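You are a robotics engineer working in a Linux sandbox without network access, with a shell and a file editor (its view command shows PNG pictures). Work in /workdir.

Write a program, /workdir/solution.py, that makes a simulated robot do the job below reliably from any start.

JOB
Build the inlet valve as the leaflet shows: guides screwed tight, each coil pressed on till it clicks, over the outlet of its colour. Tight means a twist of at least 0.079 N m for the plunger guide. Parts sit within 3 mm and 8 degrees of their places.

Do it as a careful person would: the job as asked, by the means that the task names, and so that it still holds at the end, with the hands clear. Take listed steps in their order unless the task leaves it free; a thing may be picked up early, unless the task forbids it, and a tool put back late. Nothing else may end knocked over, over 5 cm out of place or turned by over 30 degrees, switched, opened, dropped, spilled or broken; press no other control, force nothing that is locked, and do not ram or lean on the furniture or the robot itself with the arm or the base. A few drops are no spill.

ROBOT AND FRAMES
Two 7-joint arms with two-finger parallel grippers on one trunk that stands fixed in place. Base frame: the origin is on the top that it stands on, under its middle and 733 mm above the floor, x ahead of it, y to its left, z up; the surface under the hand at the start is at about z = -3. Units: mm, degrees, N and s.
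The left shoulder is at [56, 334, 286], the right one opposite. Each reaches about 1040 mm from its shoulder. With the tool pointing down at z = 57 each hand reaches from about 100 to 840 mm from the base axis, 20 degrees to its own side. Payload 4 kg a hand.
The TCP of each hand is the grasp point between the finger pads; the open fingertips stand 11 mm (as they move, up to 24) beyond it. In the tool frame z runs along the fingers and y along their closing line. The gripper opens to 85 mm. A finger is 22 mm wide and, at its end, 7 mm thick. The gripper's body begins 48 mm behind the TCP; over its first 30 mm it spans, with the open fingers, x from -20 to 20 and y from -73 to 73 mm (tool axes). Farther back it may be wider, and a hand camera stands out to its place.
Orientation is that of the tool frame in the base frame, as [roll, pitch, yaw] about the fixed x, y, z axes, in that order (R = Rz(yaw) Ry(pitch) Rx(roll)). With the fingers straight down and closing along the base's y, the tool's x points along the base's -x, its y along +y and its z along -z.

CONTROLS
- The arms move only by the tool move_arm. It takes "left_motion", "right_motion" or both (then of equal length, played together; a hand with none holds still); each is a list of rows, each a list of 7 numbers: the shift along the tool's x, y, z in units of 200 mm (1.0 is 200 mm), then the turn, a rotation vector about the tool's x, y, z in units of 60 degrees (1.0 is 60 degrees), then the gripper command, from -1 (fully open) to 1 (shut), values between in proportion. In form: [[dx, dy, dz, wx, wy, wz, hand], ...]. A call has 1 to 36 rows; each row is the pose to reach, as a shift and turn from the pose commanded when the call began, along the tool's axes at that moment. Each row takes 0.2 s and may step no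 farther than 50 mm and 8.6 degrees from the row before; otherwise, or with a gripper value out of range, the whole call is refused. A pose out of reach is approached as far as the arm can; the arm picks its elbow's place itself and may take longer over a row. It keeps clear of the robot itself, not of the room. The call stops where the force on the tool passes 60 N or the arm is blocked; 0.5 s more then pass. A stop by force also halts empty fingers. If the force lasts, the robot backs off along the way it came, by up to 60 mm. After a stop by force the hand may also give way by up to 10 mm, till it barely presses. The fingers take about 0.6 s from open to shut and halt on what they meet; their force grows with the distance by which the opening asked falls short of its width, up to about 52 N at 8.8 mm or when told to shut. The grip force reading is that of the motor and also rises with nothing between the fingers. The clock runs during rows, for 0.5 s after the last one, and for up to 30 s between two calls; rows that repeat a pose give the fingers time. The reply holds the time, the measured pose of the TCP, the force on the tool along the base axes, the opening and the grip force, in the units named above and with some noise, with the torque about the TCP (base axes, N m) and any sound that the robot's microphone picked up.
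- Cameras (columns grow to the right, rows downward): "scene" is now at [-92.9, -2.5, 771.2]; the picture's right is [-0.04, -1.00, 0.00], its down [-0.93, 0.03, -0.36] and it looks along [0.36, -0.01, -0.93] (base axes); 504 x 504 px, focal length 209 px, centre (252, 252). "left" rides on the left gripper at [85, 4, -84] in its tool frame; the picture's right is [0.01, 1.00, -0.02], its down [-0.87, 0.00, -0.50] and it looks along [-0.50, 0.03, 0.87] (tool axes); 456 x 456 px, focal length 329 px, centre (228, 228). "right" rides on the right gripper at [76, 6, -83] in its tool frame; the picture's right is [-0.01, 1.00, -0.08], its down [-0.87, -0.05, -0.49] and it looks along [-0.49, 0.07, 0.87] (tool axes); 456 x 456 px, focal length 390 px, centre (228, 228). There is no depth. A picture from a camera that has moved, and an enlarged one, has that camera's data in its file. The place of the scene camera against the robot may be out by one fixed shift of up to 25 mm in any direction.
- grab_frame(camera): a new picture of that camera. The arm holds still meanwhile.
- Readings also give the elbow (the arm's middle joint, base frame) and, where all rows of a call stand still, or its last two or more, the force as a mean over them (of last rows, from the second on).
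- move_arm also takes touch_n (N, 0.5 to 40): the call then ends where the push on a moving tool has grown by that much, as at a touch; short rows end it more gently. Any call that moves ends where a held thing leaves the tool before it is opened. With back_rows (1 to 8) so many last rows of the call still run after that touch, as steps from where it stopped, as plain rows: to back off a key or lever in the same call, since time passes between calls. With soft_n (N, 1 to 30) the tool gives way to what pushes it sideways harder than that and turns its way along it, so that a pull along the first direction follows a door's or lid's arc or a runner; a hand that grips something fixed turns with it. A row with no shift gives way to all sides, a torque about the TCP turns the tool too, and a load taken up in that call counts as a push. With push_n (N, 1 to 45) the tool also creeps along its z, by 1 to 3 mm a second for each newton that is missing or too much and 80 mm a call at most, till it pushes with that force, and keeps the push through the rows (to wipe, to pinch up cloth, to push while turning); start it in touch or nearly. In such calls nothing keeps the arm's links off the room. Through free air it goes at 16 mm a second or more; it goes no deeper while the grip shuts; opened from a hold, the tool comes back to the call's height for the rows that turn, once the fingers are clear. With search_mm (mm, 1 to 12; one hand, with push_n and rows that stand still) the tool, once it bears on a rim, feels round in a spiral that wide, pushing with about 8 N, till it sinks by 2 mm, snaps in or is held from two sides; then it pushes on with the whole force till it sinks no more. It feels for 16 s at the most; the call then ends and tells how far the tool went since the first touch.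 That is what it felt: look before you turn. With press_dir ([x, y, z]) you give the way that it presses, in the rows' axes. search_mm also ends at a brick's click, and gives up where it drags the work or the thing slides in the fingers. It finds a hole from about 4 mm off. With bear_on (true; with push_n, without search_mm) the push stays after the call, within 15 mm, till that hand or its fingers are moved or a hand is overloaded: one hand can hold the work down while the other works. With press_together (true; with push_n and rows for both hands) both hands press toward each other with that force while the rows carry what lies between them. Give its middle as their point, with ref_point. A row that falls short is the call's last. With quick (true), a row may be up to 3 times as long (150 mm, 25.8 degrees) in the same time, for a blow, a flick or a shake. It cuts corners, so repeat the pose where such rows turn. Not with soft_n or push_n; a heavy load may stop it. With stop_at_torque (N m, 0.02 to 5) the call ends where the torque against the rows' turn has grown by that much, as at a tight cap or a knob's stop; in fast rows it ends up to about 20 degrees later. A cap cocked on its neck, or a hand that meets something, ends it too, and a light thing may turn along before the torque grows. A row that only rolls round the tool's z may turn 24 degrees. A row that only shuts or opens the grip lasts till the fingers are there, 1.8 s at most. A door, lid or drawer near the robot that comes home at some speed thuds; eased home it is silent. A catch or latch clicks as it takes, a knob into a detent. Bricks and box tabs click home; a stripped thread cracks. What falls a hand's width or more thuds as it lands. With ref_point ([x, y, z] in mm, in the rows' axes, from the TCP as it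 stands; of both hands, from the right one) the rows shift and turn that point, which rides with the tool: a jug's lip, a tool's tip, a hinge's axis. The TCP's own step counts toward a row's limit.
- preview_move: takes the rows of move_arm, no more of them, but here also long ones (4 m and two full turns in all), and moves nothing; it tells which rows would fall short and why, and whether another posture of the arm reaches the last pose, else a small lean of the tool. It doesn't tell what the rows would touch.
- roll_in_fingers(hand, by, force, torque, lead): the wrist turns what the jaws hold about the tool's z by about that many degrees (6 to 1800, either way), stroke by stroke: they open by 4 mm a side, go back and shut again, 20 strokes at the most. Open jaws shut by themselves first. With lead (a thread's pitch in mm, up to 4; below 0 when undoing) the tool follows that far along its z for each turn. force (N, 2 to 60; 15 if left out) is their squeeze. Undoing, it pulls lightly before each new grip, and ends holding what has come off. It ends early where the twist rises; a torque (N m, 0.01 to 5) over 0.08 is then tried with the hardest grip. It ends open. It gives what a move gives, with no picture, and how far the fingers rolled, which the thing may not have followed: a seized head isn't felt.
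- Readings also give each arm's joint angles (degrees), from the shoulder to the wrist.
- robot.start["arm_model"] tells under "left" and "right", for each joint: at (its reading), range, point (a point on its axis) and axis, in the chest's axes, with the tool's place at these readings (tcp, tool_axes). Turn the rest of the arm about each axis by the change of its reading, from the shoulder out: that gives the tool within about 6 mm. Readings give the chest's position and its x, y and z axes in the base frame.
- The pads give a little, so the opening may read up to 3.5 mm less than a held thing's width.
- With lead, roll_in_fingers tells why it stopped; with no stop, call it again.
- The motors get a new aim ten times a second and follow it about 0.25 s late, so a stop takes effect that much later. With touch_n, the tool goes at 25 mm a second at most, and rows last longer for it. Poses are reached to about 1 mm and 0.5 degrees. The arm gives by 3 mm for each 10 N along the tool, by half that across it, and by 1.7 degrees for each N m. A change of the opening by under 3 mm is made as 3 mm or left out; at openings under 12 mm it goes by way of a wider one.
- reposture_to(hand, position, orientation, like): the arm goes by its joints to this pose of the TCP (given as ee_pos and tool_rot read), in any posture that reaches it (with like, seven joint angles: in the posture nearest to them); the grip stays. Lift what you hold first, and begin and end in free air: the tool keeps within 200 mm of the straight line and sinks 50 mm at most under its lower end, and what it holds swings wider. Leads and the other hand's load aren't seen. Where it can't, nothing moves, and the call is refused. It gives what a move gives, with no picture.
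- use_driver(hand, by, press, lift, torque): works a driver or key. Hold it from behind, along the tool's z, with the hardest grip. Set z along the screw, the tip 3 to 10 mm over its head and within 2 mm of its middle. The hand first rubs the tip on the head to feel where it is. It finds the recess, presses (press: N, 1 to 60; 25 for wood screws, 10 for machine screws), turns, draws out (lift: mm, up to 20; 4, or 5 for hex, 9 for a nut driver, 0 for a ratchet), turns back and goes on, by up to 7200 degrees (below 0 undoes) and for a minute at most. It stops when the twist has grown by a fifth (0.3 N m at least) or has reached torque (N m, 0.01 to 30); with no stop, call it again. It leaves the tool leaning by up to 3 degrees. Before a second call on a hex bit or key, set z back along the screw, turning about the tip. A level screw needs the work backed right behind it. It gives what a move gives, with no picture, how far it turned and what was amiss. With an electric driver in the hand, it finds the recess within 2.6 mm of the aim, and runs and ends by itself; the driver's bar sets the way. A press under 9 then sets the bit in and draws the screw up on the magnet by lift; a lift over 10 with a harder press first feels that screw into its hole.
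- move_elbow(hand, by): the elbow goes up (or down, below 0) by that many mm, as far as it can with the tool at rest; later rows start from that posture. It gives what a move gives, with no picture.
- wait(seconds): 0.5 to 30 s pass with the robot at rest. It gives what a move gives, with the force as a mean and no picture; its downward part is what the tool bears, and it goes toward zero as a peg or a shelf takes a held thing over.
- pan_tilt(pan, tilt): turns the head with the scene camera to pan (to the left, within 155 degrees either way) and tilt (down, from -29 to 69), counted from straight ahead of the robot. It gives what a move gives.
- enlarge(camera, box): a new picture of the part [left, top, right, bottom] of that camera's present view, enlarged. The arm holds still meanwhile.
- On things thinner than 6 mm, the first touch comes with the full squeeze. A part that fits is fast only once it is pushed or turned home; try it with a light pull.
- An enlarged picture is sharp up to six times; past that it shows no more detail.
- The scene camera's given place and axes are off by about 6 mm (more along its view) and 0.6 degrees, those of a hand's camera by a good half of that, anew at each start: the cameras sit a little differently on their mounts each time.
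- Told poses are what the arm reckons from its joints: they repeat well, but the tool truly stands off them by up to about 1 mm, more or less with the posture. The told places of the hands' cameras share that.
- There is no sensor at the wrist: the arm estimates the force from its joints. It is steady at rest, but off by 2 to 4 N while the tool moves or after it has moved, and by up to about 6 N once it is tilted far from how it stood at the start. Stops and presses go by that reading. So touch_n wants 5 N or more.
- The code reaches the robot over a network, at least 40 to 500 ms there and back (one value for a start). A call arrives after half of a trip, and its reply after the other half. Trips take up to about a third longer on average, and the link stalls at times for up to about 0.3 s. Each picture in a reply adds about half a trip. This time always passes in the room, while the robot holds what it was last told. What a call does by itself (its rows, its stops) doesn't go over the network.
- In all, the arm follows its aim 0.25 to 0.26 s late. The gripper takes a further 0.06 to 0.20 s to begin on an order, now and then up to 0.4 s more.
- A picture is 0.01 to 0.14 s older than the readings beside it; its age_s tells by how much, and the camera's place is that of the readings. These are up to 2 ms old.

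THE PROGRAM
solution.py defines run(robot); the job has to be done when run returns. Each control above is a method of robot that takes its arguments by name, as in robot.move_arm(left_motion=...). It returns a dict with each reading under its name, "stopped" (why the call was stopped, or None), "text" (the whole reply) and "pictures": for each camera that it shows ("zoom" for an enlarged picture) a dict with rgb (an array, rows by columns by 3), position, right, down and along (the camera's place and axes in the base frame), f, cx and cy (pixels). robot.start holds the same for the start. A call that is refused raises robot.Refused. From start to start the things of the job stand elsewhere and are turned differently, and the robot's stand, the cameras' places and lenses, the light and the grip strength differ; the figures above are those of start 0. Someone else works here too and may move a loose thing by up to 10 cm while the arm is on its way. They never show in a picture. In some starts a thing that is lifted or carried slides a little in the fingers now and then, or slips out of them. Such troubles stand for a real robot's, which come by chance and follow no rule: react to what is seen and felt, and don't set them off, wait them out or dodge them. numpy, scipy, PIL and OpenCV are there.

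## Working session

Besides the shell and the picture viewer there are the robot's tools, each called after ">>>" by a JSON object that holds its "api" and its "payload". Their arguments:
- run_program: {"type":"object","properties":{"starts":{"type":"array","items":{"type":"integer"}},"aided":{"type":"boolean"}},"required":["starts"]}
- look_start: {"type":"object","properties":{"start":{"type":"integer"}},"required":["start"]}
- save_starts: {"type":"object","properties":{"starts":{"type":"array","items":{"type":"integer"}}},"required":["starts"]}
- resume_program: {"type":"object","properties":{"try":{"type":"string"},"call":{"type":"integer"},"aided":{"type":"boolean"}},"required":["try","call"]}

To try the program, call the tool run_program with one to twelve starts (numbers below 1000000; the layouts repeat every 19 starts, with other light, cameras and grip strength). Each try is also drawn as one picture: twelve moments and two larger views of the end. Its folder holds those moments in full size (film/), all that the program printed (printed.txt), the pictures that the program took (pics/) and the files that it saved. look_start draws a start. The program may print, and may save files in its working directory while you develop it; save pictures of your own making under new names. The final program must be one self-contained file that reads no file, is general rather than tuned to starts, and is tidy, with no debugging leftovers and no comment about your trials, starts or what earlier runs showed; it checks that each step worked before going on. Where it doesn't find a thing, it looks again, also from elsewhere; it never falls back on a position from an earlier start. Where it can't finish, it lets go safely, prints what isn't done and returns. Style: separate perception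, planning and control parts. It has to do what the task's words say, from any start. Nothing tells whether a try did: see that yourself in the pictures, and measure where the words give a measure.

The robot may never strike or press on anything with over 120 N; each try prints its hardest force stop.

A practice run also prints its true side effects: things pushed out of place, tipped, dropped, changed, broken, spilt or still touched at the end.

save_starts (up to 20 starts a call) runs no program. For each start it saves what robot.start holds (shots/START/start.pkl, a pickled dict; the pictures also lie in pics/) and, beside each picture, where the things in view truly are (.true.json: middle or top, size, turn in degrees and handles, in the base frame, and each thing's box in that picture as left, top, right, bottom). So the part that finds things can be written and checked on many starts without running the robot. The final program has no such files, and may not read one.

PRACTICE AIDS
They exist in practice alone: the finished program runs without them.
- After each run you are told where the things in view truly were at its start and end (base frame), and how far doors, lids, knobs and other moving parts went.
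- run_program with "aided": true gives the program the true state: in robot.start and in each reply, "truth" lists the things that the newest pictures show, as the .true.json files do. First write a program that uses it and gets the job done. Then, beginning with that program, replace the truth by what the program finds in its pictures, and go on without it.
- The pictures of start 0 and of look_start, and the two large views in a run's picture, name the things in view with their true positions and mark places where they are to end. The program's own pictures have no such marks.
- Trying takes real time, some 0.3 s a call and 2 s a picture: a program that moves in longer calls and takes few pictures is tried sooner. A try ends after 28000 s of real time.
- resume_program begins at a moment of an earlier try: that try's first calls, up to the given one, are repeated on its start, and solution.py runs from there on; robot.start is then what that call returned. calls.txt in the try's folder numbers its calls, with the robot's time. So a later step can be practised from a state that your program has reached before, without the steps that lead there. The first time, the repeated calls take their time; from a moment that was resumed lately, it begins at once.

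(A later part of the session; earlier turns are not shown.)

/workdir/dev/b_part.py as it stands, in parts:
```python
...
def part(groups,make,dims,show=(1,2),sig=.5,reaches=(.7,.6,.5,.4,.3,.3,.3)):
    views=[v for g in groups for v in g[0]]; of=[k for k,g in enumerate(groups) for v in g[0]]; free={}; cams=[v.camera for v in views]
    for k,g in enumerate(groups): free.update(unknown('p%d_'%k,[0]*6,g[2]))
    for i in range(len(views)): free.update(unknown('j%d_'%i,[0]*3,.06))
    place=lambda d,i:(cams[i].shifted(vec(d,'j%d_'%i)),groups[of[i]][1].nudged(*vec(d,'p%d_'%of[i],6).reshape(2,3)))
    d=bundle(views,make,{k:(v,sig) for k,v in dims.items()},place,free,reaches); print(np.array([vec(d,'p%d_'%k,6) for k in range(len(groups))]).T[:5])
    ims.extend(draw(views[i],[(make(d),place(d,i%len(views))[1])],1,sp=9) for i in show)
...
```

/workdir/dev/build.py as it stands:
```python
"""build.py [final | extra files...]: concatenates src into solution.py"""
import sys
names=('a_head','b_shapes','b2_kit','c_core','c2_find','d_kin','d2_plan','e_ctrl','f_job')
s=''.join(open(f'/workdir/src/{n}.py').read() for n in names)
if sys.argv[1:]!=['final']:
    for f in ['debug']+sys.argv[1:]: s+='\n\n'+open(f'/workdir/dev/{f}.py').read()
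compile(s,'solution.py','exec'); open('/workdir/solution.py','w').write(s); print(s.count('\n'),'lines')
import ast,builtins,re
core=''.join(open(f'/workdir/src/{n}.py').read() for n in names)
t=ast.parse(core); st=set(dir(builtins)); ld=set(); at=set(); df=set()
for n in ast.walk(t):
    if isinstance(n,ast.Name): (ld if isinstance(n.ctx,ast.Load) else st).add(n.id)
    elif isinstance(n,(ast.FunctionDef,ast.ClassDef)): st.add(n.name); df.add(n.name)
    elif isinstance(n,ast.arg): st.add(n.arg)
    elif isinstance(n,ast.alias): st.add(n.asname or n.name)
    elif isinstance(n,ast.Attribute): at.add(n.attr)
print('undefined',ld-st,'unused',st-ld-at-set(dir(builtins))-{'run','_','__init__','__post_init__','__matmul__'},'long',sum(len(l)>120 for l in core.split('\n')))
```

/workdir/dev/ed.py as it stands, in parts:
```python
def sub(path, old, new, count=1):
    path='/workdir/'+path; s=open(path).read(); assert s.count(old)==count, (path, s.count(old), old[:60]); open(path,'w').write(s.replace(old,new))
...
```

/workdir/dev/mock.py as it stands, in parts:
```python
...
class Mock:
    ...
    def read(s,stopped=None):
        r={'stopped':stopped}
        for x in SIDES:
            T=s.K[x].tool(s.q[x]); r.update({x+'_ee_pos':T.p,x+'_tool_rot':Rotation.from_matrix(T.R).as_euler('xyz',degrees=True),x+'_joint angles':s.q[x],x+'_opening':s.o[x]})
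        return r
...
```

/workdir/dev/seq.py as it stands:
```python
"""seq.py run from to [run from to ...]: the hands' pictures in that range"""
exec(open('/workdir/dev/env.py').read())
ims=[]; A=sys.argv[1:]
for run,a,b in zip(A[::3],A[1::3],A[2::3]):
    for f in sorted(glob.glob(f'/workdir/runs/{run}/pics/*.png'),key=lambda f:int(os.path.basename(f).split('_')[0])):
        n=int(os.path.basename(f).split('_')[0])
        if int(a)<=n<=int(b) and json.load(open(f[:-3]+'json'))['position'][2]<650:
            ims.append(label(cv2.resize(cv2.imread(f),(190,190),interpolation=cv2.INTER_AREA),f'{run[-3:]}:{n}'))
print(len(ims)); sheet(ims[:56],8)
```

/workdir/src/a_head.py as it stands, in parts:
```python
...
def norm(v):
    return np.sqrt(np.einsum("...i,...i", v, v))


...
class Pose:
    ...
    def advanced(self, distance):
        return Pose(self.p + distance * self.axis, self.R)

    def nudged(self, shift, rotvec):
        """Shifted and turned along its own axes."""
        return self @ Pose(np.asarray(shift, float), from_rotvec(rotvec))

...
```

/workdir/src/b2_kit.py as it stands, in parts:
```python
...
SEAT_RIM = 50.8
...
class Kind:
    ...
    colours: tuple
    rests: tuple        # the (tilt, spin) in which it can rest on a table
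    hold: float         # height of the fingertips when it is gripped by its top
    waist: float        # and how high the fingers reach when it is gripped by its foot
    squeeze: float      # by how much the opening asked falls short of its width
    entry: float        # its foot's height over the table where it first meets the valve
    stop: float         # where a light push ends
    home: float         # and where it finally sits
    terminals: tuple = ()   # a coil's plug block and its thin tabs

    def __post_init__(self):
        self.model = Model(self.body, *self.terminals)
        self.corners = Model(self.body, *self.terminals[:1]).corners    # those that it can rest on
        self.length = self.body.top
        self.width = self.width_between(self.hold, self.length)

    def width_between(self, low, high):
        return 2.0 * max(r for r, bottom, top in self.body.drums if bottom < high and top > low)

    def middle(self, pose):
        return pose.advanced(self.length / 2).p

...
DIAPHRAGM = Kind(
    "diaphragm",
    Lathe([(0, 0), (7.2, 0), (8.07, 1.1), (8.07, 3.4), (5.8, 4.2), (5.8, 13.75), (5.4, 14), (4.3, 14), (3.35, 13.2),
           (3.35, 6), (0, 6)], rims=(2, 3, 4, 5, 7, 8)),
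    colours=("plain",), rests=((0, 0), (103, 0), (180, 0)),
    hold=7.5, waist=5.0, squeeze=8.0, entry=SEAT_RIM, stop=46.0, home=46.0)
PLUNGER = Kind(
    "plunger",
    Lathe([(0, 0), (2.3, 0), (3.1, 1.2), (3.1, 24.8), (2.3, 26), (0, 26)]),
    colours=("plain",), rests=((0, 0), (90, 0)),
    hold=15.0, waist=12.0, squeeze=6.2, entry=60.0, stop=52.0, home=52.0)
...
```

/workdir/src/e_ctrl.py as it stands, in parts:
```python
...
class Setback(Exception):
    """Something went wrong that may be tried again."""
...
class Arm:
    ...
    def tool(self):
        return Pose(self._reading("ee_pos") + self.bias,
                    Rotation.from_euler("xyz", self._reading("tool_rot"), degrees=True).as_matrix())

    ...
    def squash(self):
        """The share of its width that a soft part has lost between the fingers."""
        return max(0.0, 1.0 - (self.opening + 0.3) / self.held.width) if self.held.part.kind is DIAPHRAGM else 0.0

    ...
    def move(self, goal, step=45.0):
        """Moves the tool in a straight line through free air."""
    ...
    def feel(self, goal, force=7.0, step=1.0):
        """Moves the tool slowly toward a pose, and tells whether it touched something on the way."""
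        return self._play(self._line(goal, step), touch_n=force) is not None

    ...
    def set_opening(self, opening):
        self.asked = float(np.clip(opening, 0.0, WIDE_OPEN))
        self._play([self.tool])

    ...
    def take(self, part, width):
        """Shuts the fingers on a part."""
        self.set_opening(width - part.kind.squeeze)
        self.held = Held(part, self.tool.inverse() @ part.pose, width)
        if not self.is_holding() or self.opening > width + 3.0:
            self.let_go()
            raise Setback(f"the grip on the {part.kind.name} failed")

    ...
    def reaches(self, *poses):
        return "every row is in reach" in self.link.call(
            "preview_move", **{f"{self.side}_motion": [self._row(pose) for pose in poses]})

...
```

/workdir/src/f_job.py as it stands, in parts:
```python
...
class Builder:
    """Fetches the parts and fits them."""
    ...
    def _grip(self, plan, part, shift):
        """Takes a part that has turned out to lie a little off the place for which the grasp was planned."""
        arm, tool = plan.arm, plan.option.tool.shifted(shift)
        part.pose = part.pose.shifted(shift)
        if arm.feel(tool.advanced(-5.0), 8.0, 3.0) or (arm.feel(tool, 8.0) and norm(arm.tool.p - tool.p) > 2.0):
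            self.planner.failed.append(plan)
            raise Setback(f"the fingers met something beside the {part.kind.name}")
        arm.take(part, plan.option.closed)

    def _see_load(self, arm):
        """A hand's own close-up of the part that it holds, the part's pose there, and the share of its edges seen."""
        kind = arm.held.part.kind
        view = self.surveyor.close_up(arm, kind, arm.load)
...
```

View /workdir/dev/m2.png

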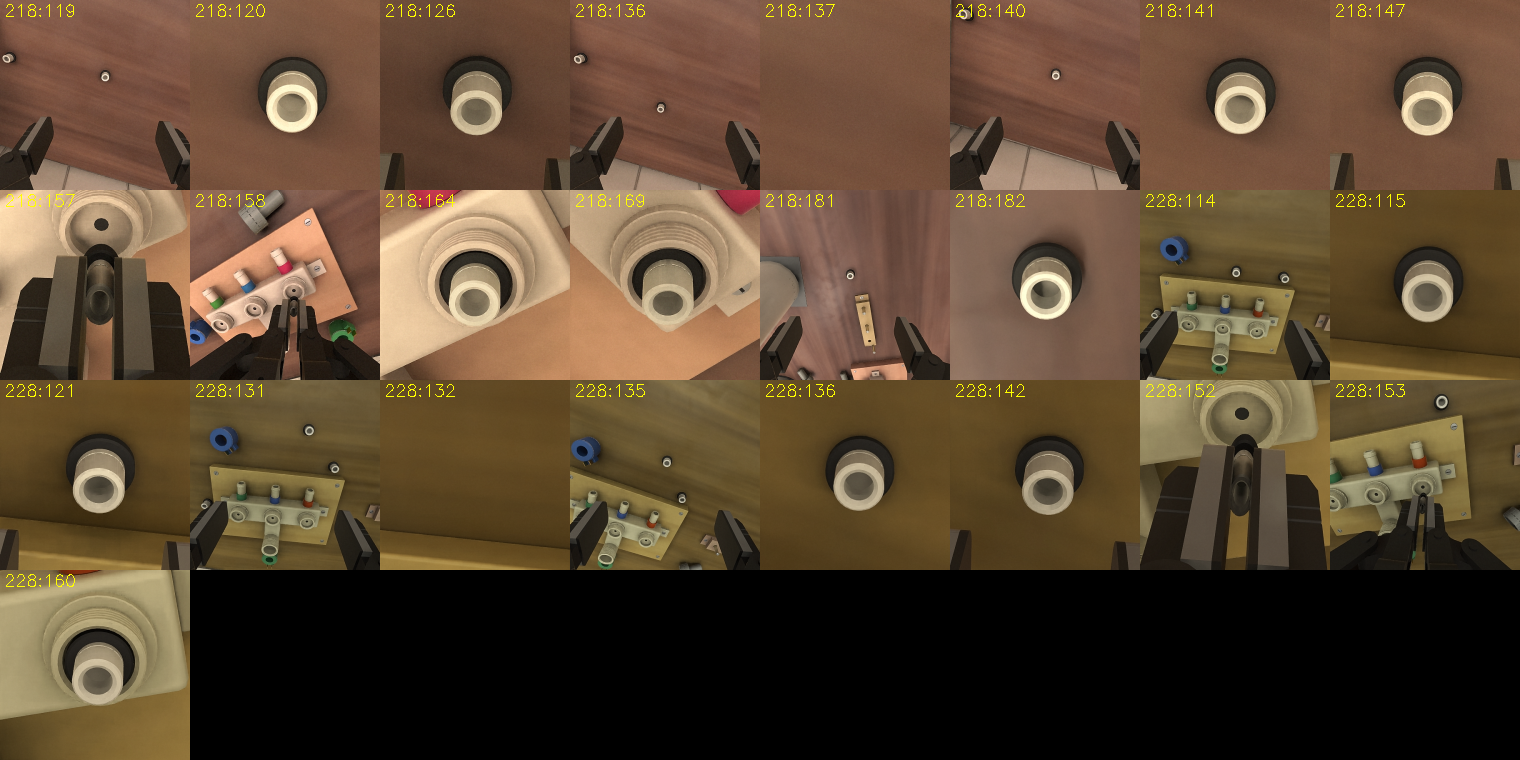

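```bash
cd /workdir && python3 dev/seq.py 048_start229 740 890 048_start222 160 330 && cp dev/m.png dev/m2.png; sed -n 738,800p runs/048_start229/calls.txt | awk '{printf "%s %s %s;",$1,$2,substr($4,1,4)}'
```

```text
49
738 1344.2 repo;739 1344.4 prev;740 1345.2 move;741 1346.5 move;742 1346.7 grab;743 1349.5 enla;744 1353.6 prev;745 1356.5 move;746 1357.8 move;747 1358.9 move;748 1359.1 enla;749 1365.6 move;750 1367.5 move;751 1368.8 move;752 1370.1 move;753 1371.7 move;754 1376.6 repo;755 1380.8 repo;756 1381.0 prev;757 1381.9 move;758 1383.0 move;759 1383.2 enla;760 1387.6 move;761 1388.0 prev;762 1391.5 move;763 1392.8 move;764 1398.2 move;765 1399.2 move;766 1400.9 move;767 1401.4 prev;768 1402.3 move;769 1403.6 move;770 1403.8 grab;771 1405.4 enla;772 1409.6 prev;773 1412.7 move;774 1414.0 move;775 1415.0 move;776 1415.2 enla;777 1421.7 move;778 1423.3 move;779 1424.6 move;780 1426.7 move;781 1428.2 move;782 1428.7 prev;783 1433.4 move;784 1435.2 move;785 1435.4 enla;786 1441.6 prev;787 1446.0 move;788 1448.3 move;789 1448.5 enla;790 1451.0 prev;791 1451.9 move;792 1453.2 move;793 1454.3 move;794 1457.2 move;795 1459.1 move;796 1460.4 move;797 1461.5 move;798 1462.7 move;799 1463.8 move;800 1467.0 repo;
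```

View /workdir/dev/m2.png

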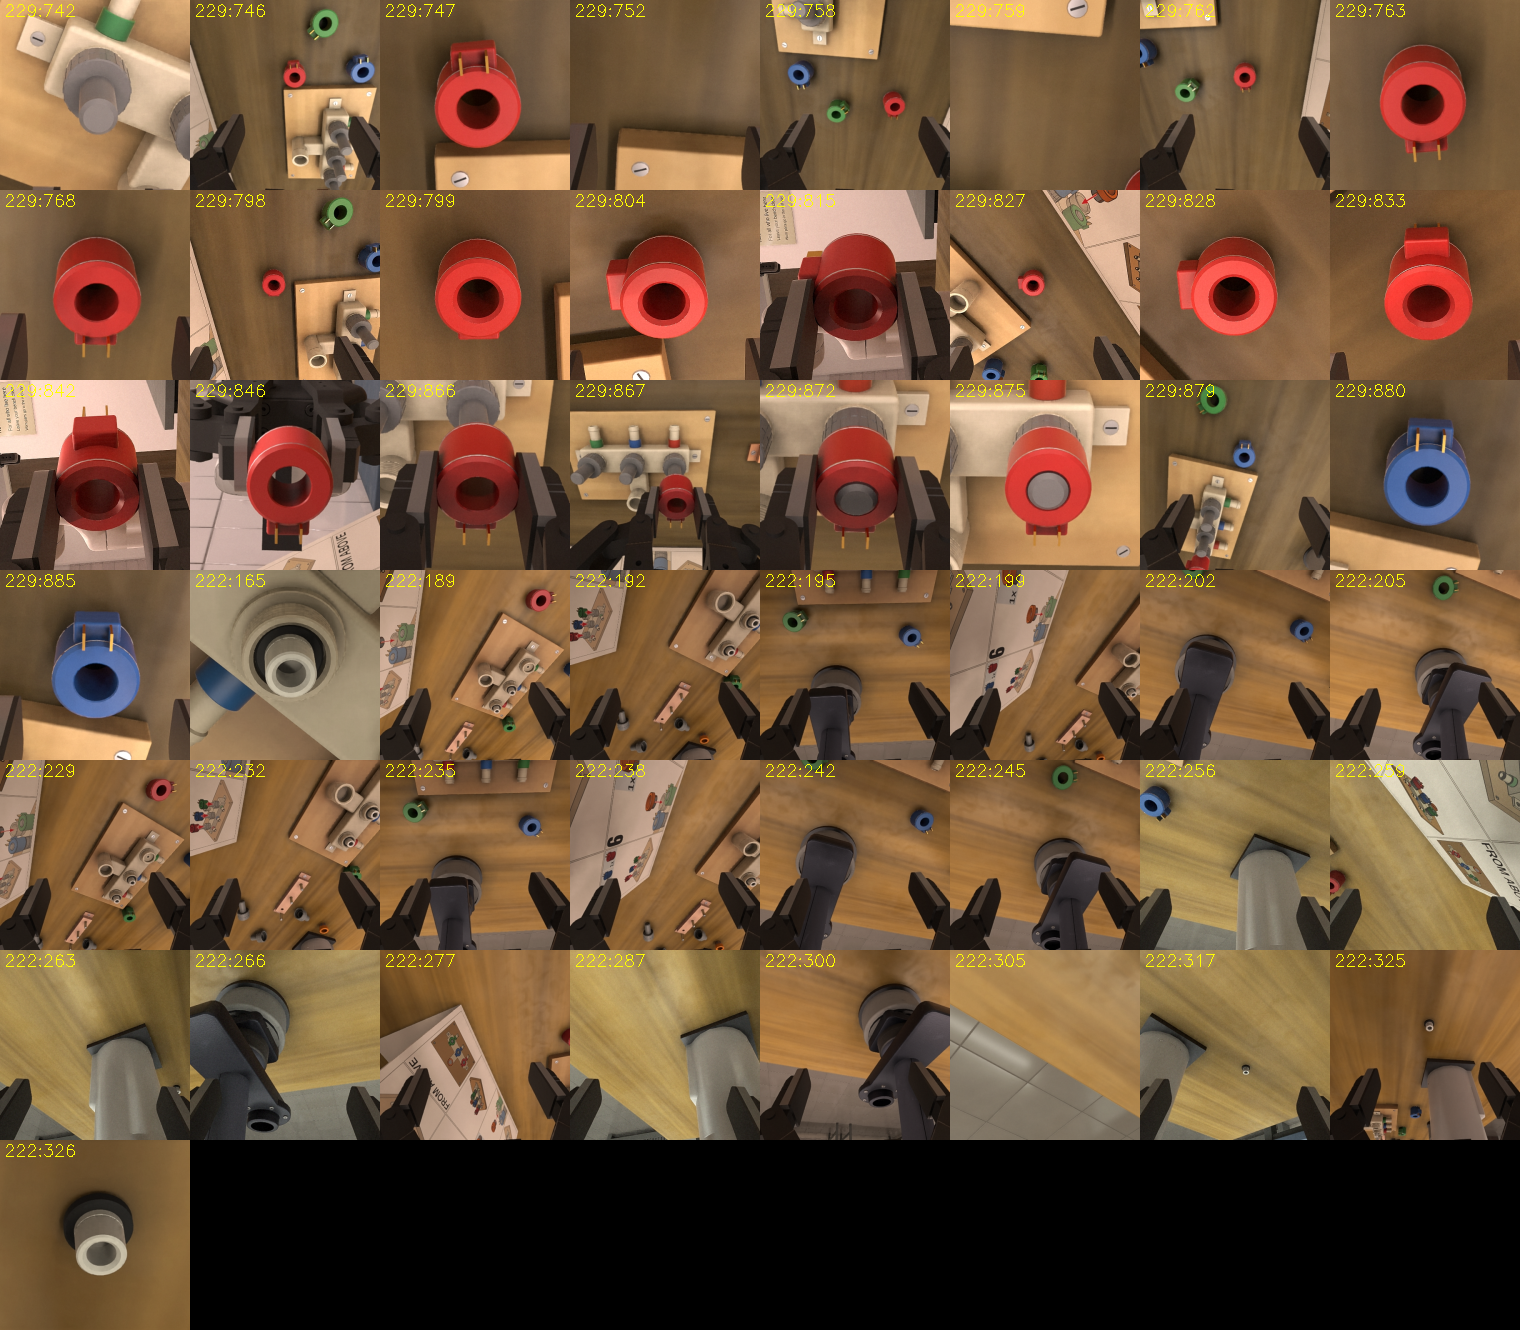

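```bash
cd /workdir && python3 - <<'EOF'
exec(open('/workdir/dev/ed.py').read())
sub('src/b2_kit.py','''    terminals: tuple = ()   # a coil's plug block and its thin tabs
''','''    terminals: tuple = ()   # a coil's plug block and its thin tabs
    soft: bool = False      # whether it squashes between the fingers
''')
sub('src/b2_kit.py','''    def middle(self, pose):
''','''    def pinch(self, width):
        """The opening to ask for where it is so wide; a soft part gives way in proportion to its width."""
        return width - self.squeeze * (width / self.width if self.soft else 1.0)

    def middle(self, pose):
''')
sub('src/b2_kit.py','''entry=SEAT_RIM, stop=46.0, home=46.0)''','''entry=SEAT_RIM, stop=46.0, home=46.0, soft=True)''')
sub('src/e_ctrl.py','''if self.held.part.kind is DIAPHRAGM else 0.0''','''if self.held.part.kind.soft else 0.0''')
sub('src/e_ctrl.py','''self.set_opening(width - part.kind.squeeze)''','''self.set_opening(part.kind.pinch(width))''')
sub('src/f_job.py','''        if arm.feel(tool.advanced(-5.0), 8.0, 3.0) or (arm.feel(tool, 8.0) and norm(arm.tool.p - tool.p) > 2.0):
            self.planner.failed.append(plan)
            raise Setback(f"the fingers met something beside the {part.kind.name}")
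        arm.take(part, plan.option.closed)
''','''        try:
            if arm.feel(tool.advanced(-5.0), 8.0, 3.0) or (arm.feel(tool, 8.0) and norm(arm.tool.p - tool.p) > 2.0):
                raise Setback(f"the fingers met something beside the {part.kind.name}")
            arm.take(part, plan.option.closed)
        except Setback:
            self.planner.failed.append(plan)
            raise
''')
EOF
cat dev/drop.py dev/short.py; cat dev/f.sh; for k in plunger guide coil sieve; do echo $k $(grep -h "took .* $k" runs/0[3-4]*/log.txt | awk '{print $7}' | sort -n | uniq -c | awk '{printf "%s×%s ",$2,$1}'); done; grep -h "!!!!!.*grip on" runs/0[3-4]*/log.txt | awk '{print $(NF-1)}' | sort | uniq -c
```

```text
# practice only: opens the hand on the way once for each kind of part, to exercise the search and re-grasp code
_ins=Builder._insert; _gone=set()
def _ins2(self,arm,step):
    rng=np.random.default_rng(int(abs(self.scene.valve.p[0])*100)+len(_gone))
    if step.kind.name not in _gone and (step.kind is SIEVE or step.place[1]==0):
        _gone.add(step.kind.name)
        if rng.random()<0.5:
            was=arm.tool.p; self.driver.go_any(self._insertions(arm,step))
            goal=arm.tool.shifted(unit((was-arm.tool.p)*(1,1,0))*rng.uniform(15,90))
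            if arm.reaches(goal): arm.move(goal)
        log('!!!!! TEST RELEASE',step.kind.name,self.scene.valve.to_local(arm.load.p).round())
        arm.set_opening(arm.held.width+5)
    return _ins(self,arm,step)
Builder._insert=_ins2
_sv=Surveyor.survey
def _sv2(self):
    _sv(self); log('truth',[(t['name'][-9:],self.scene.valve.to_local(t['centre']).round().tolist(),t['tilt']) for t in self.link.call('grab_frame',camera='scene')['truth'] if 8<t['tilt'] and not 100<t['tilt']<106])
Surveyor.survey=_sv2
# practice only: ends after the plungers
_do3=Builder._do
def _do4(self,step):
    if step.kind is GUIDE: raise TimeoutError
    return _do3(self,step)
Builder._do=_do4
sed 's/^\[\([0-9]*\) [^]]*\]/\1/; s/  */ /g; s/-\?0\. /0 /g; s/\[ /[/g; s/ \]/]/g; s/ q \[.*//; s/ [gcs][rgb]\?\(\/[0-9]*\)\?([-0-9,]*)[0-9.]*//g; s/; the commanded pose is now the measured one//' | cut -c1-${1:-160} | grep -v "route"
plunger 5.9×70 6.0×45 6.1×52 6.3×3 6.4×10 6.5×8
guide 13.9×7 14.0×37 14.1×26 14.3×7 14.4×51 14.5×8 26.6×13 26.7×9 26.8×28 26.9×18 27.0×3 27.2×9 27.3×3 27.4×1 27.5×11 27.6×17 27.7×4 27.8×1 27.9×5 28.0×5 28.1×9 48.0×2 48.1×1
coil 29.9×17 30.0×83 30.1×25 30.3×1 30.4×7 30.5×1 30.7×2 30.8×8 30.9×2 31.0×1
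sieve 18.7×2 18.8×1 18.9×2 24.0×3 24.1×3 24.3×2 24.4×11 24.5×6 24.6×1 24.7×1 24.8×10 24.9×7 25.0×1
      4 coil
      1 diaphragm
      3 plunger
```

```bash
cd /workdir && cat > dev/dropd.py <<'EOF'
# practice only: lets each diaphragm go once on the way, and ends after the diaphragms
_ins=Builder._insert; _gone=set()
def _ins2(self,arm,step):
    if step not in _gone:
        _gone.add(step)
        goal=arm.tool.nudged((0,0,0),(0,-35,0))
        if arm.reaches(goal): arm.move(goal)
        log('!!!!! TEST RELEASE'); arm.set_opening(arm.held.width+5)
    return _ins(self,arm,step)
Builder._insert=_ins2
_do3=Builder._do
def _do4(self,step):
    if step.kind is PLUNGER: raise TimeoutError
    return _do3(self,step)
Builder._do=_do4
EOF
python3 dev/build.py dropd
```

```text
2490 lines
undefined {'setback', 'refusal'} unused set() long 0
```

>>> {"api": "run_program", "payload": {"starts": [229,228,218,220,224,226], "aided": true}}

```text
start 229: the program ran to its end; ended at 451 s after 287 calls; force stops 0; side effects: none; picture: runs/050_start229/film.png
truly, at the start (base frame, mm): steel plunger middle [263.0, 233.0, 15.0], turned -88.0 degrees; valve diaphragm middle [362.0, 128.0, 5.0], turned 53.0 degrees; steel plunger middle [264.0, 188.0, 15.0], turned -88.0 degrees; valve diaphragm middle [330.0, 287.0, 5.0], turned -123.0 degrees; steel plunger middle [266.0, 143.0, 15.0], turned -88.0 degrees; plunger guide middle [367.0, 19.0, 10.0], turned -83.0 degrees; red valve coil middle [340.0, -176.0, 11.0], turned -174.0 degrees; plunger guide middle [118.0, 253.0, 10.0], turned 45.0 degrees; blue valve coil middle [248.0, -184.0, 11.0], turned -168.0 degrees; plunger guide middle [491.0, 245.0, 10.0], turned 25.0 degrees; green valve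 coil middle [307.0, -239.0, 11.0], turned -47.0 degrees; inlet valve leaflet middle [581.0, -86.0, 131.0], turned -88.0 degrees
truly, at the end (base frame, mm): valve diaphragm middle [273.0, -46.0, 51.0], turned -65.0 degrees; valve diaphragm middle [271.0, 5.0, 51.0], turned 58.0 degrees; valve diaphragm middle [274.0, -99.0, 51.0], turned -100.0 degrees; plunger guide middle [367.0, 19.0, 10.0], turned -83.0 degrees; red valve coil middle [340.0, -176.0, 11.0], turned -174.0 degrees; plunger guide middle [118.0, 253.0, 10.0], turned 45.0 degrees; blue valve coil middle [248.0, -184.0, 11.0], turned -168.0 degrees; plunger guide middle [491.0, 245.0, 10.0], turned 25.0 degrees; green valve coil middle [307.0, -239.0, 11.0], turned -47.0 degrees; inlet valve leaflet middle [581.0, -86.0, 131.0], turned -88.0 degrees
diaphragm over the red outlet: the diaphragm slipped out of the fingers
diaphragm over the blue outlet: the diaphragm slipped out of the fingers
diaphragm over the green outlet: the diaphragm slipped out of the fingers
dev limit
real 359 s

start 228: the program ran to its end; ended at 669 s after 406 calls; force stops 0; side effects: none; picture: runs/050_start228/film.png
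truly, at the start (base frame, mm): valve diaphragm middle [306.0, 3.0, 4.0], turned -71.0 degrees; valve diaphragm middle [309.0, 77.0, 4.0], turned 160.0 degrees; steel plunger middle [390.0, 224.0, 14.0], turned -92.0 degrees; valve diaphragm middle [396.0, -134.0, 4.0], turned 44.0 degrees; steel plunger middle [389.0, 179.0, 14.0], turned -92.0 degrees; inlet sieve middle [184.0, -342.0, 7.0], turned -42.0 degrees; plunger guide middle [472.0, 163.0, 9.0], turned 116.0 degrees; red valve coil middle [206.0, -181.0, 10.0], turned -19.0 degrees; plunger guide middle [471.0, 398.0, 9.0], turned 136.0 degrees; blue valve coil middle [278.0, -85.0, 10.0], turned -53.0 degrees; plunger guide middle [548.0, 244.0, 9.0], turned 128.0 degrees; green valve coil middle [508.0, -16.0, 10.0], turned -87.0 degrees; inlet valve leaflet middle [688.0, -100.0, 129.0], turned -98.0 degrees
truly, at the end (base frame, mm): valve diaphragm middle [385.0, 40.0, 50.0], turned 18.0 degrees; valve diaphragm middle [383.0, -12.0, 50.0], turned 175.0 degrees; valve diaphragm middle [381.0, -63.0, 50.0], turned 151.0 degrees; inlet sieve middle [184.0, -342.0, 7.0], turned -42.0 degrees; plunger guide middle [472.0, 163.0, 9.0], turned 116.0 degrees; red valve coil middle [206.0, -181.0, 10.0], turned -19.0 degrees; plunger guide middle [471.0, 398.0, 9.0], turned 136.0 degrees; blue valve coil middle [278.0, -85.0, 10.0], turned -53.0 degrees; plunger guide middle [548.0, 244.0, 9.0], turned 128.0 degrees; green valve coil middle [273.0, -1.0, 10.0], turned -90.0 degrees; inlet valve leaflet middle [688.0, -100.0, 129.0], turned -98.0 degrees
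diaphragm over the red outlet: the diaphragm slipped out of the fingers
diaphragm over the blue outlet: the diaphragm slipped out of the fingers
diaphragm over the green outlet: the diaphragm slipped out of the fingers
dev limit
real 632 s

start 218: the program ran to its end; ended at 674 s after 410 calls; force stops 0; side effects: none; picture: runs/050_start218/film.png
truly, at the start (base frame, mm): valve diaphragm middle [447.0, 355.0, 6.0], turned 159.0 degrees; steel plunger middle [237.0, 243.0, 16.0], turned -79.0 degrees; valve diaphragm middle [500.0, 214.0, 6.0], turned 141.0 degrees; steel plunger middle [254.0, 184.0, 16.0], turned -73.0 degrees; inlet sieve middle [208.0, -117.0, 9.0], turned -161.0 degrees; plunger guide middle [188.0, 56.0, 11.0], turned 108.0 degrees; red valve coil middle [231.0, -282.0, 12.0], turned -136.0 degrees; plunger guide middle [81.0, 69.0, 11.0], turned 121.0 degrees; blue valve coil middle [316.0, -115.0, 12.0], turned 112.0 degrees; plunger guide middle [137.0, -102.0, 11.0], turned 152.0 degrees; green valve coil middle [376.0, 104.0, 12.0], turned 40.0 degrees; inlet valve leaflet middle [583.0, -7.0, 132.0], turned -79.0 degrees
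truly, at the end (base frame, mm): valve diaphragm middle [282.0, 13.0, 52.0], turned 172.0 degrees; valve diaphragm middle [272.0, 63.0, 52.0], turned 159.0 degrees; valve diaphragm middle [292.0, -39.0, 52.0], turned -167.0 degrees; inlet sieve middle [208.0, -117.0, 9.0], turned -161.0 degrees; plunger guide middle [188.0, 56.0, 11.0], turned 108.0 degrees; red valve coil middle [231.0, -282.0, 12.0], turned -136.0 degrees; plunger guide middle [81.0, 69.0, 11.0], turned 121.0 degrees; blue valve coil middle [401.0, -135.0, 12.0], turned 90.0 degrees; plunger guide middle [137.0, -102.0, 11.0], turned 152.0 degrees; green valve coil middle [376.0, 104.0, 12.0], turned 40.0 degrees; inlet valve leaflet middle [583.0, -7.0, 132.0], turned -79.0 degrees
diaphragm over the red outlet: the diaphragm slipped out of the fingers
diaphragm over the blue outlet: the diaphragm slipped out of the fingers
diaphragm over the green outlet: the diaphragm slipped out of the fingers
dev limit
real 633 s

start 220: the program ran to its end; ended at 546 s after 356 calls; force stops 0; side effects: none; picture: runs/050_start220/film.png
truly, at the start (base frame, mm): valve diaphragm middle [417.0, 159.0, 6.0], turned -171.0 degrees; inlet sieve middle [132.0, -224.0, 9.0], turned -110.0 degrees; plunger guide middle [412.0, 19.0, 11.0], turned -150.0 degrees; red valve coil middle [72.0, -66.0, 12.0], turned -140.0 degrees; plunger guide middle [190.0, 334.0, 11.0], turned 62.0 degrees; blue valve coil middle [310.0, 129.0, 12.0], turned 127.0 degrees; plunger guide middle [339.0, 314.0, 11.0], turned 91.0 degrees; green valve coil middle [250.0, -249.0, 12.0], turned 49.0 degrees; inlet valve leaflet middle [586.0, -51.0, 132.0], turned -85.0 degrees
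truly, at the end (base frame, mm): valve diaphragm middle [266.0, -68.0, 52.0], turned -109.0 degrees; valve diaphragm middle [263.0, 36.0, 52.0], turned 130.0 degrees; valve diaphragm middle [265.0, -16.0, 52.0], turned 98.0 degrees; inlet sieve middle [132.0, -224.0, 9.0], turned -110.0 degrees; plunger guide middle [412.0, 19.0, 11.0], turned -150.0 degrees; red valve coil middle [163.0, -61.0, 12.0], turned -137.0 degrees; plunger guide middle [190.0, 334.0, 11.0], turned 62.0 degrees; blue valve coil middle [310.0, 129.0, 12.0], turned 127.0 degrees; plunger guide middle [339.0, 314.0, 11.0], turned 91.0 degrees; green valve coil middle [250.0, -249.0, 12.0], turned 49.0 degrees; inlet valve leaflet middle [586.0, -51.0, 132.0], turned -85.0 degrees
diaphragm over the red outlet: the diaphragm slipped out of the fingers
diaphragm over the blue outlet: the diaphragm slipped out of the fingers
diaphragm over the green outlet: the diaphragm slipped out of the fingers
dev limit
real 516 s

start 224: the program ran to its end; ended at 696 s after 446 calls; force stops 0; side effects: none; picture: runs/050_start224/film.png
truly, at the start (base frame, mm): valve diaphragm middle [421.0, 4.0, -3.0], turned 87.0 degrees; steel plunger middle [270.0, 282.0, 7.0], turned -81.0 degrees; valve diaphragm middle [449.0, 50.0, -3.0], turned 1.0 degrees; steel plunger middle [288.0, 223.0, 7.0], turned -80.0 degrees; valve diaphragm middle [302.0, -132.0, -3.0], turned -127.0 degrees; steel plunger middle [296.0, 179.0, 7.0], turned -80.0 degrees; inlet sieve middle [330.0, -206.0, 0.0], turned 159.0 degrees; plunger guide middle [249.0, 110.0, 2.0], turned 1.0 degrees; red valve coil middle [384.0, -189.0, 3.0], turned -33.0 degrees; plunger guide middle [213.0, -30.0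, 2.0], turned 22.0 degrees; blue valve coil middle [268.0, -174.0, 3.0], turned 11.0 degrees; plunger guide middle [443.0, 163.0, 2.0], turned 49.0 degrees; green valve coil middle [158.0, -81.0, 3.0], turned 150.0 degrees; inlet valve leaflet middle [631.0, 61.0, 123.0], turned -84.0 degrees
truly, at the end (base frame, mm): valve diaphragm middle [339.0, -59.0, 43.0], turned -1.0 degrees; valve diaphragm middle [321.0, 43.0, 43.0], turned -86.0 degrees; valve diaphragm middle [331.0, -8.0, 43.0], turned 60.0 degrees; inlet sieve middle [330.0, -206.0, 0.0], turned 159.0 degrees; plunger guide middle [249.0, 110.0, 2.0], turned 1.0 degrees; red valve coil middle [384.0, -189.0, 3.0], turned -33.0 degrees; plunger guide middle [213.0, -30.0, 2.0], turned 22.0 degrees; blue valve coil middle [226.0, -87.0, 3.0], turned -30.0 degrees; plunger guide middle [443.0, 163.0, 2.0], turned 49.0 degrees; green valve coil middle [158.0, -81.0, 3.0], turned 150.0 degrees; inlet valve leaflet middle [631.0, 61.0, 123.0], turned -84.0 degrees
diaphragm over the red outlet: the diaphragm slipped out of the fingers
diaphragm over the blue outlet: the diaphragm slipped out of the fingers
diaphragm over the blue outlet: the diaphragm is not seen between the fingers
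diaphragm over the green outlet: the diaphragm slipped out of the fingers
dev limit
real 664 s

start 226: the program ran to its end; ended at 654 s after 439 calls; force stops 0; side effects: none; picture: runs/050_start226/film.png
truly, at the start (base frame, mm): valve diaphragm middle [394.0, 310.0, 7.0], turned -117.0 degrees; inlet sieve middle [389.0, -203.0, 10.0], turned 74.0 degrees; plunger guide middle [367.0, 63.0, 12.0], turned -112.0 degrees; red valve coil middle [159.0, -330.0, 13.0], turned -133.0 degrees; plunger guide middle [341.0, -100.0, 12.0], turned -92.0 degrees; blue valve coil middle [267.0, -144.0, 13.0], turned 174.0 degrees; plunger guide middle [40.0, 131.0, 12.0], turned -73.0 degrees; green valve coil middle [239.0, -84.0, 13.0], turned -114.0 degrees; inlet valve leaflet middle [562.0, 115.0, 132.0], turned -102.0 degrees
truly, at the end (base frame, mm): valve diaphragm middle [264.0, 5.0, 53.0], turned 176.0 degrees; valve diaphragm middle [265.0, 57.0, 53.0], turned 155.0 degrees; inlet sieve middle [389.0, -203.0, 10.0], turned 74.0 degrees; plunger guide middle [367.0, 63.0, 12.0], turned -112.0 degrees; red valve coil middle [159.0, -330.0, 13.0], turned -133.0 degrees; plunger guide middle [341.0, -100.0, 12.0], turned -92.0 degrees; blue valve coil middle [267.0, -144.0, 13.0], turned 174.0 degrees; plunger guide middle [40.0, 131.0, 12.0], turned -73.0 degrees; green valve coil middle [239.0, -84.0, 13.0], turned -114.0 degrees; inlet valve leaflet middle [563.0, 114.0, 132.0], turned -102.0 degrees
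diaphragm over the red outlet: the diaphragm slipped out of the fingers
diaphragm over the blue outlet: the diaphragm slipped out of the fingers
diaphragm over the blue outlet: the diaphragm is not seen between the fingers
diaphragm over the green outlet: the diaphragm slipped out of the fingers
diaphragm over the green outlet: the diaphragm is not seen between the fingers
dev limit
real 636 s
```

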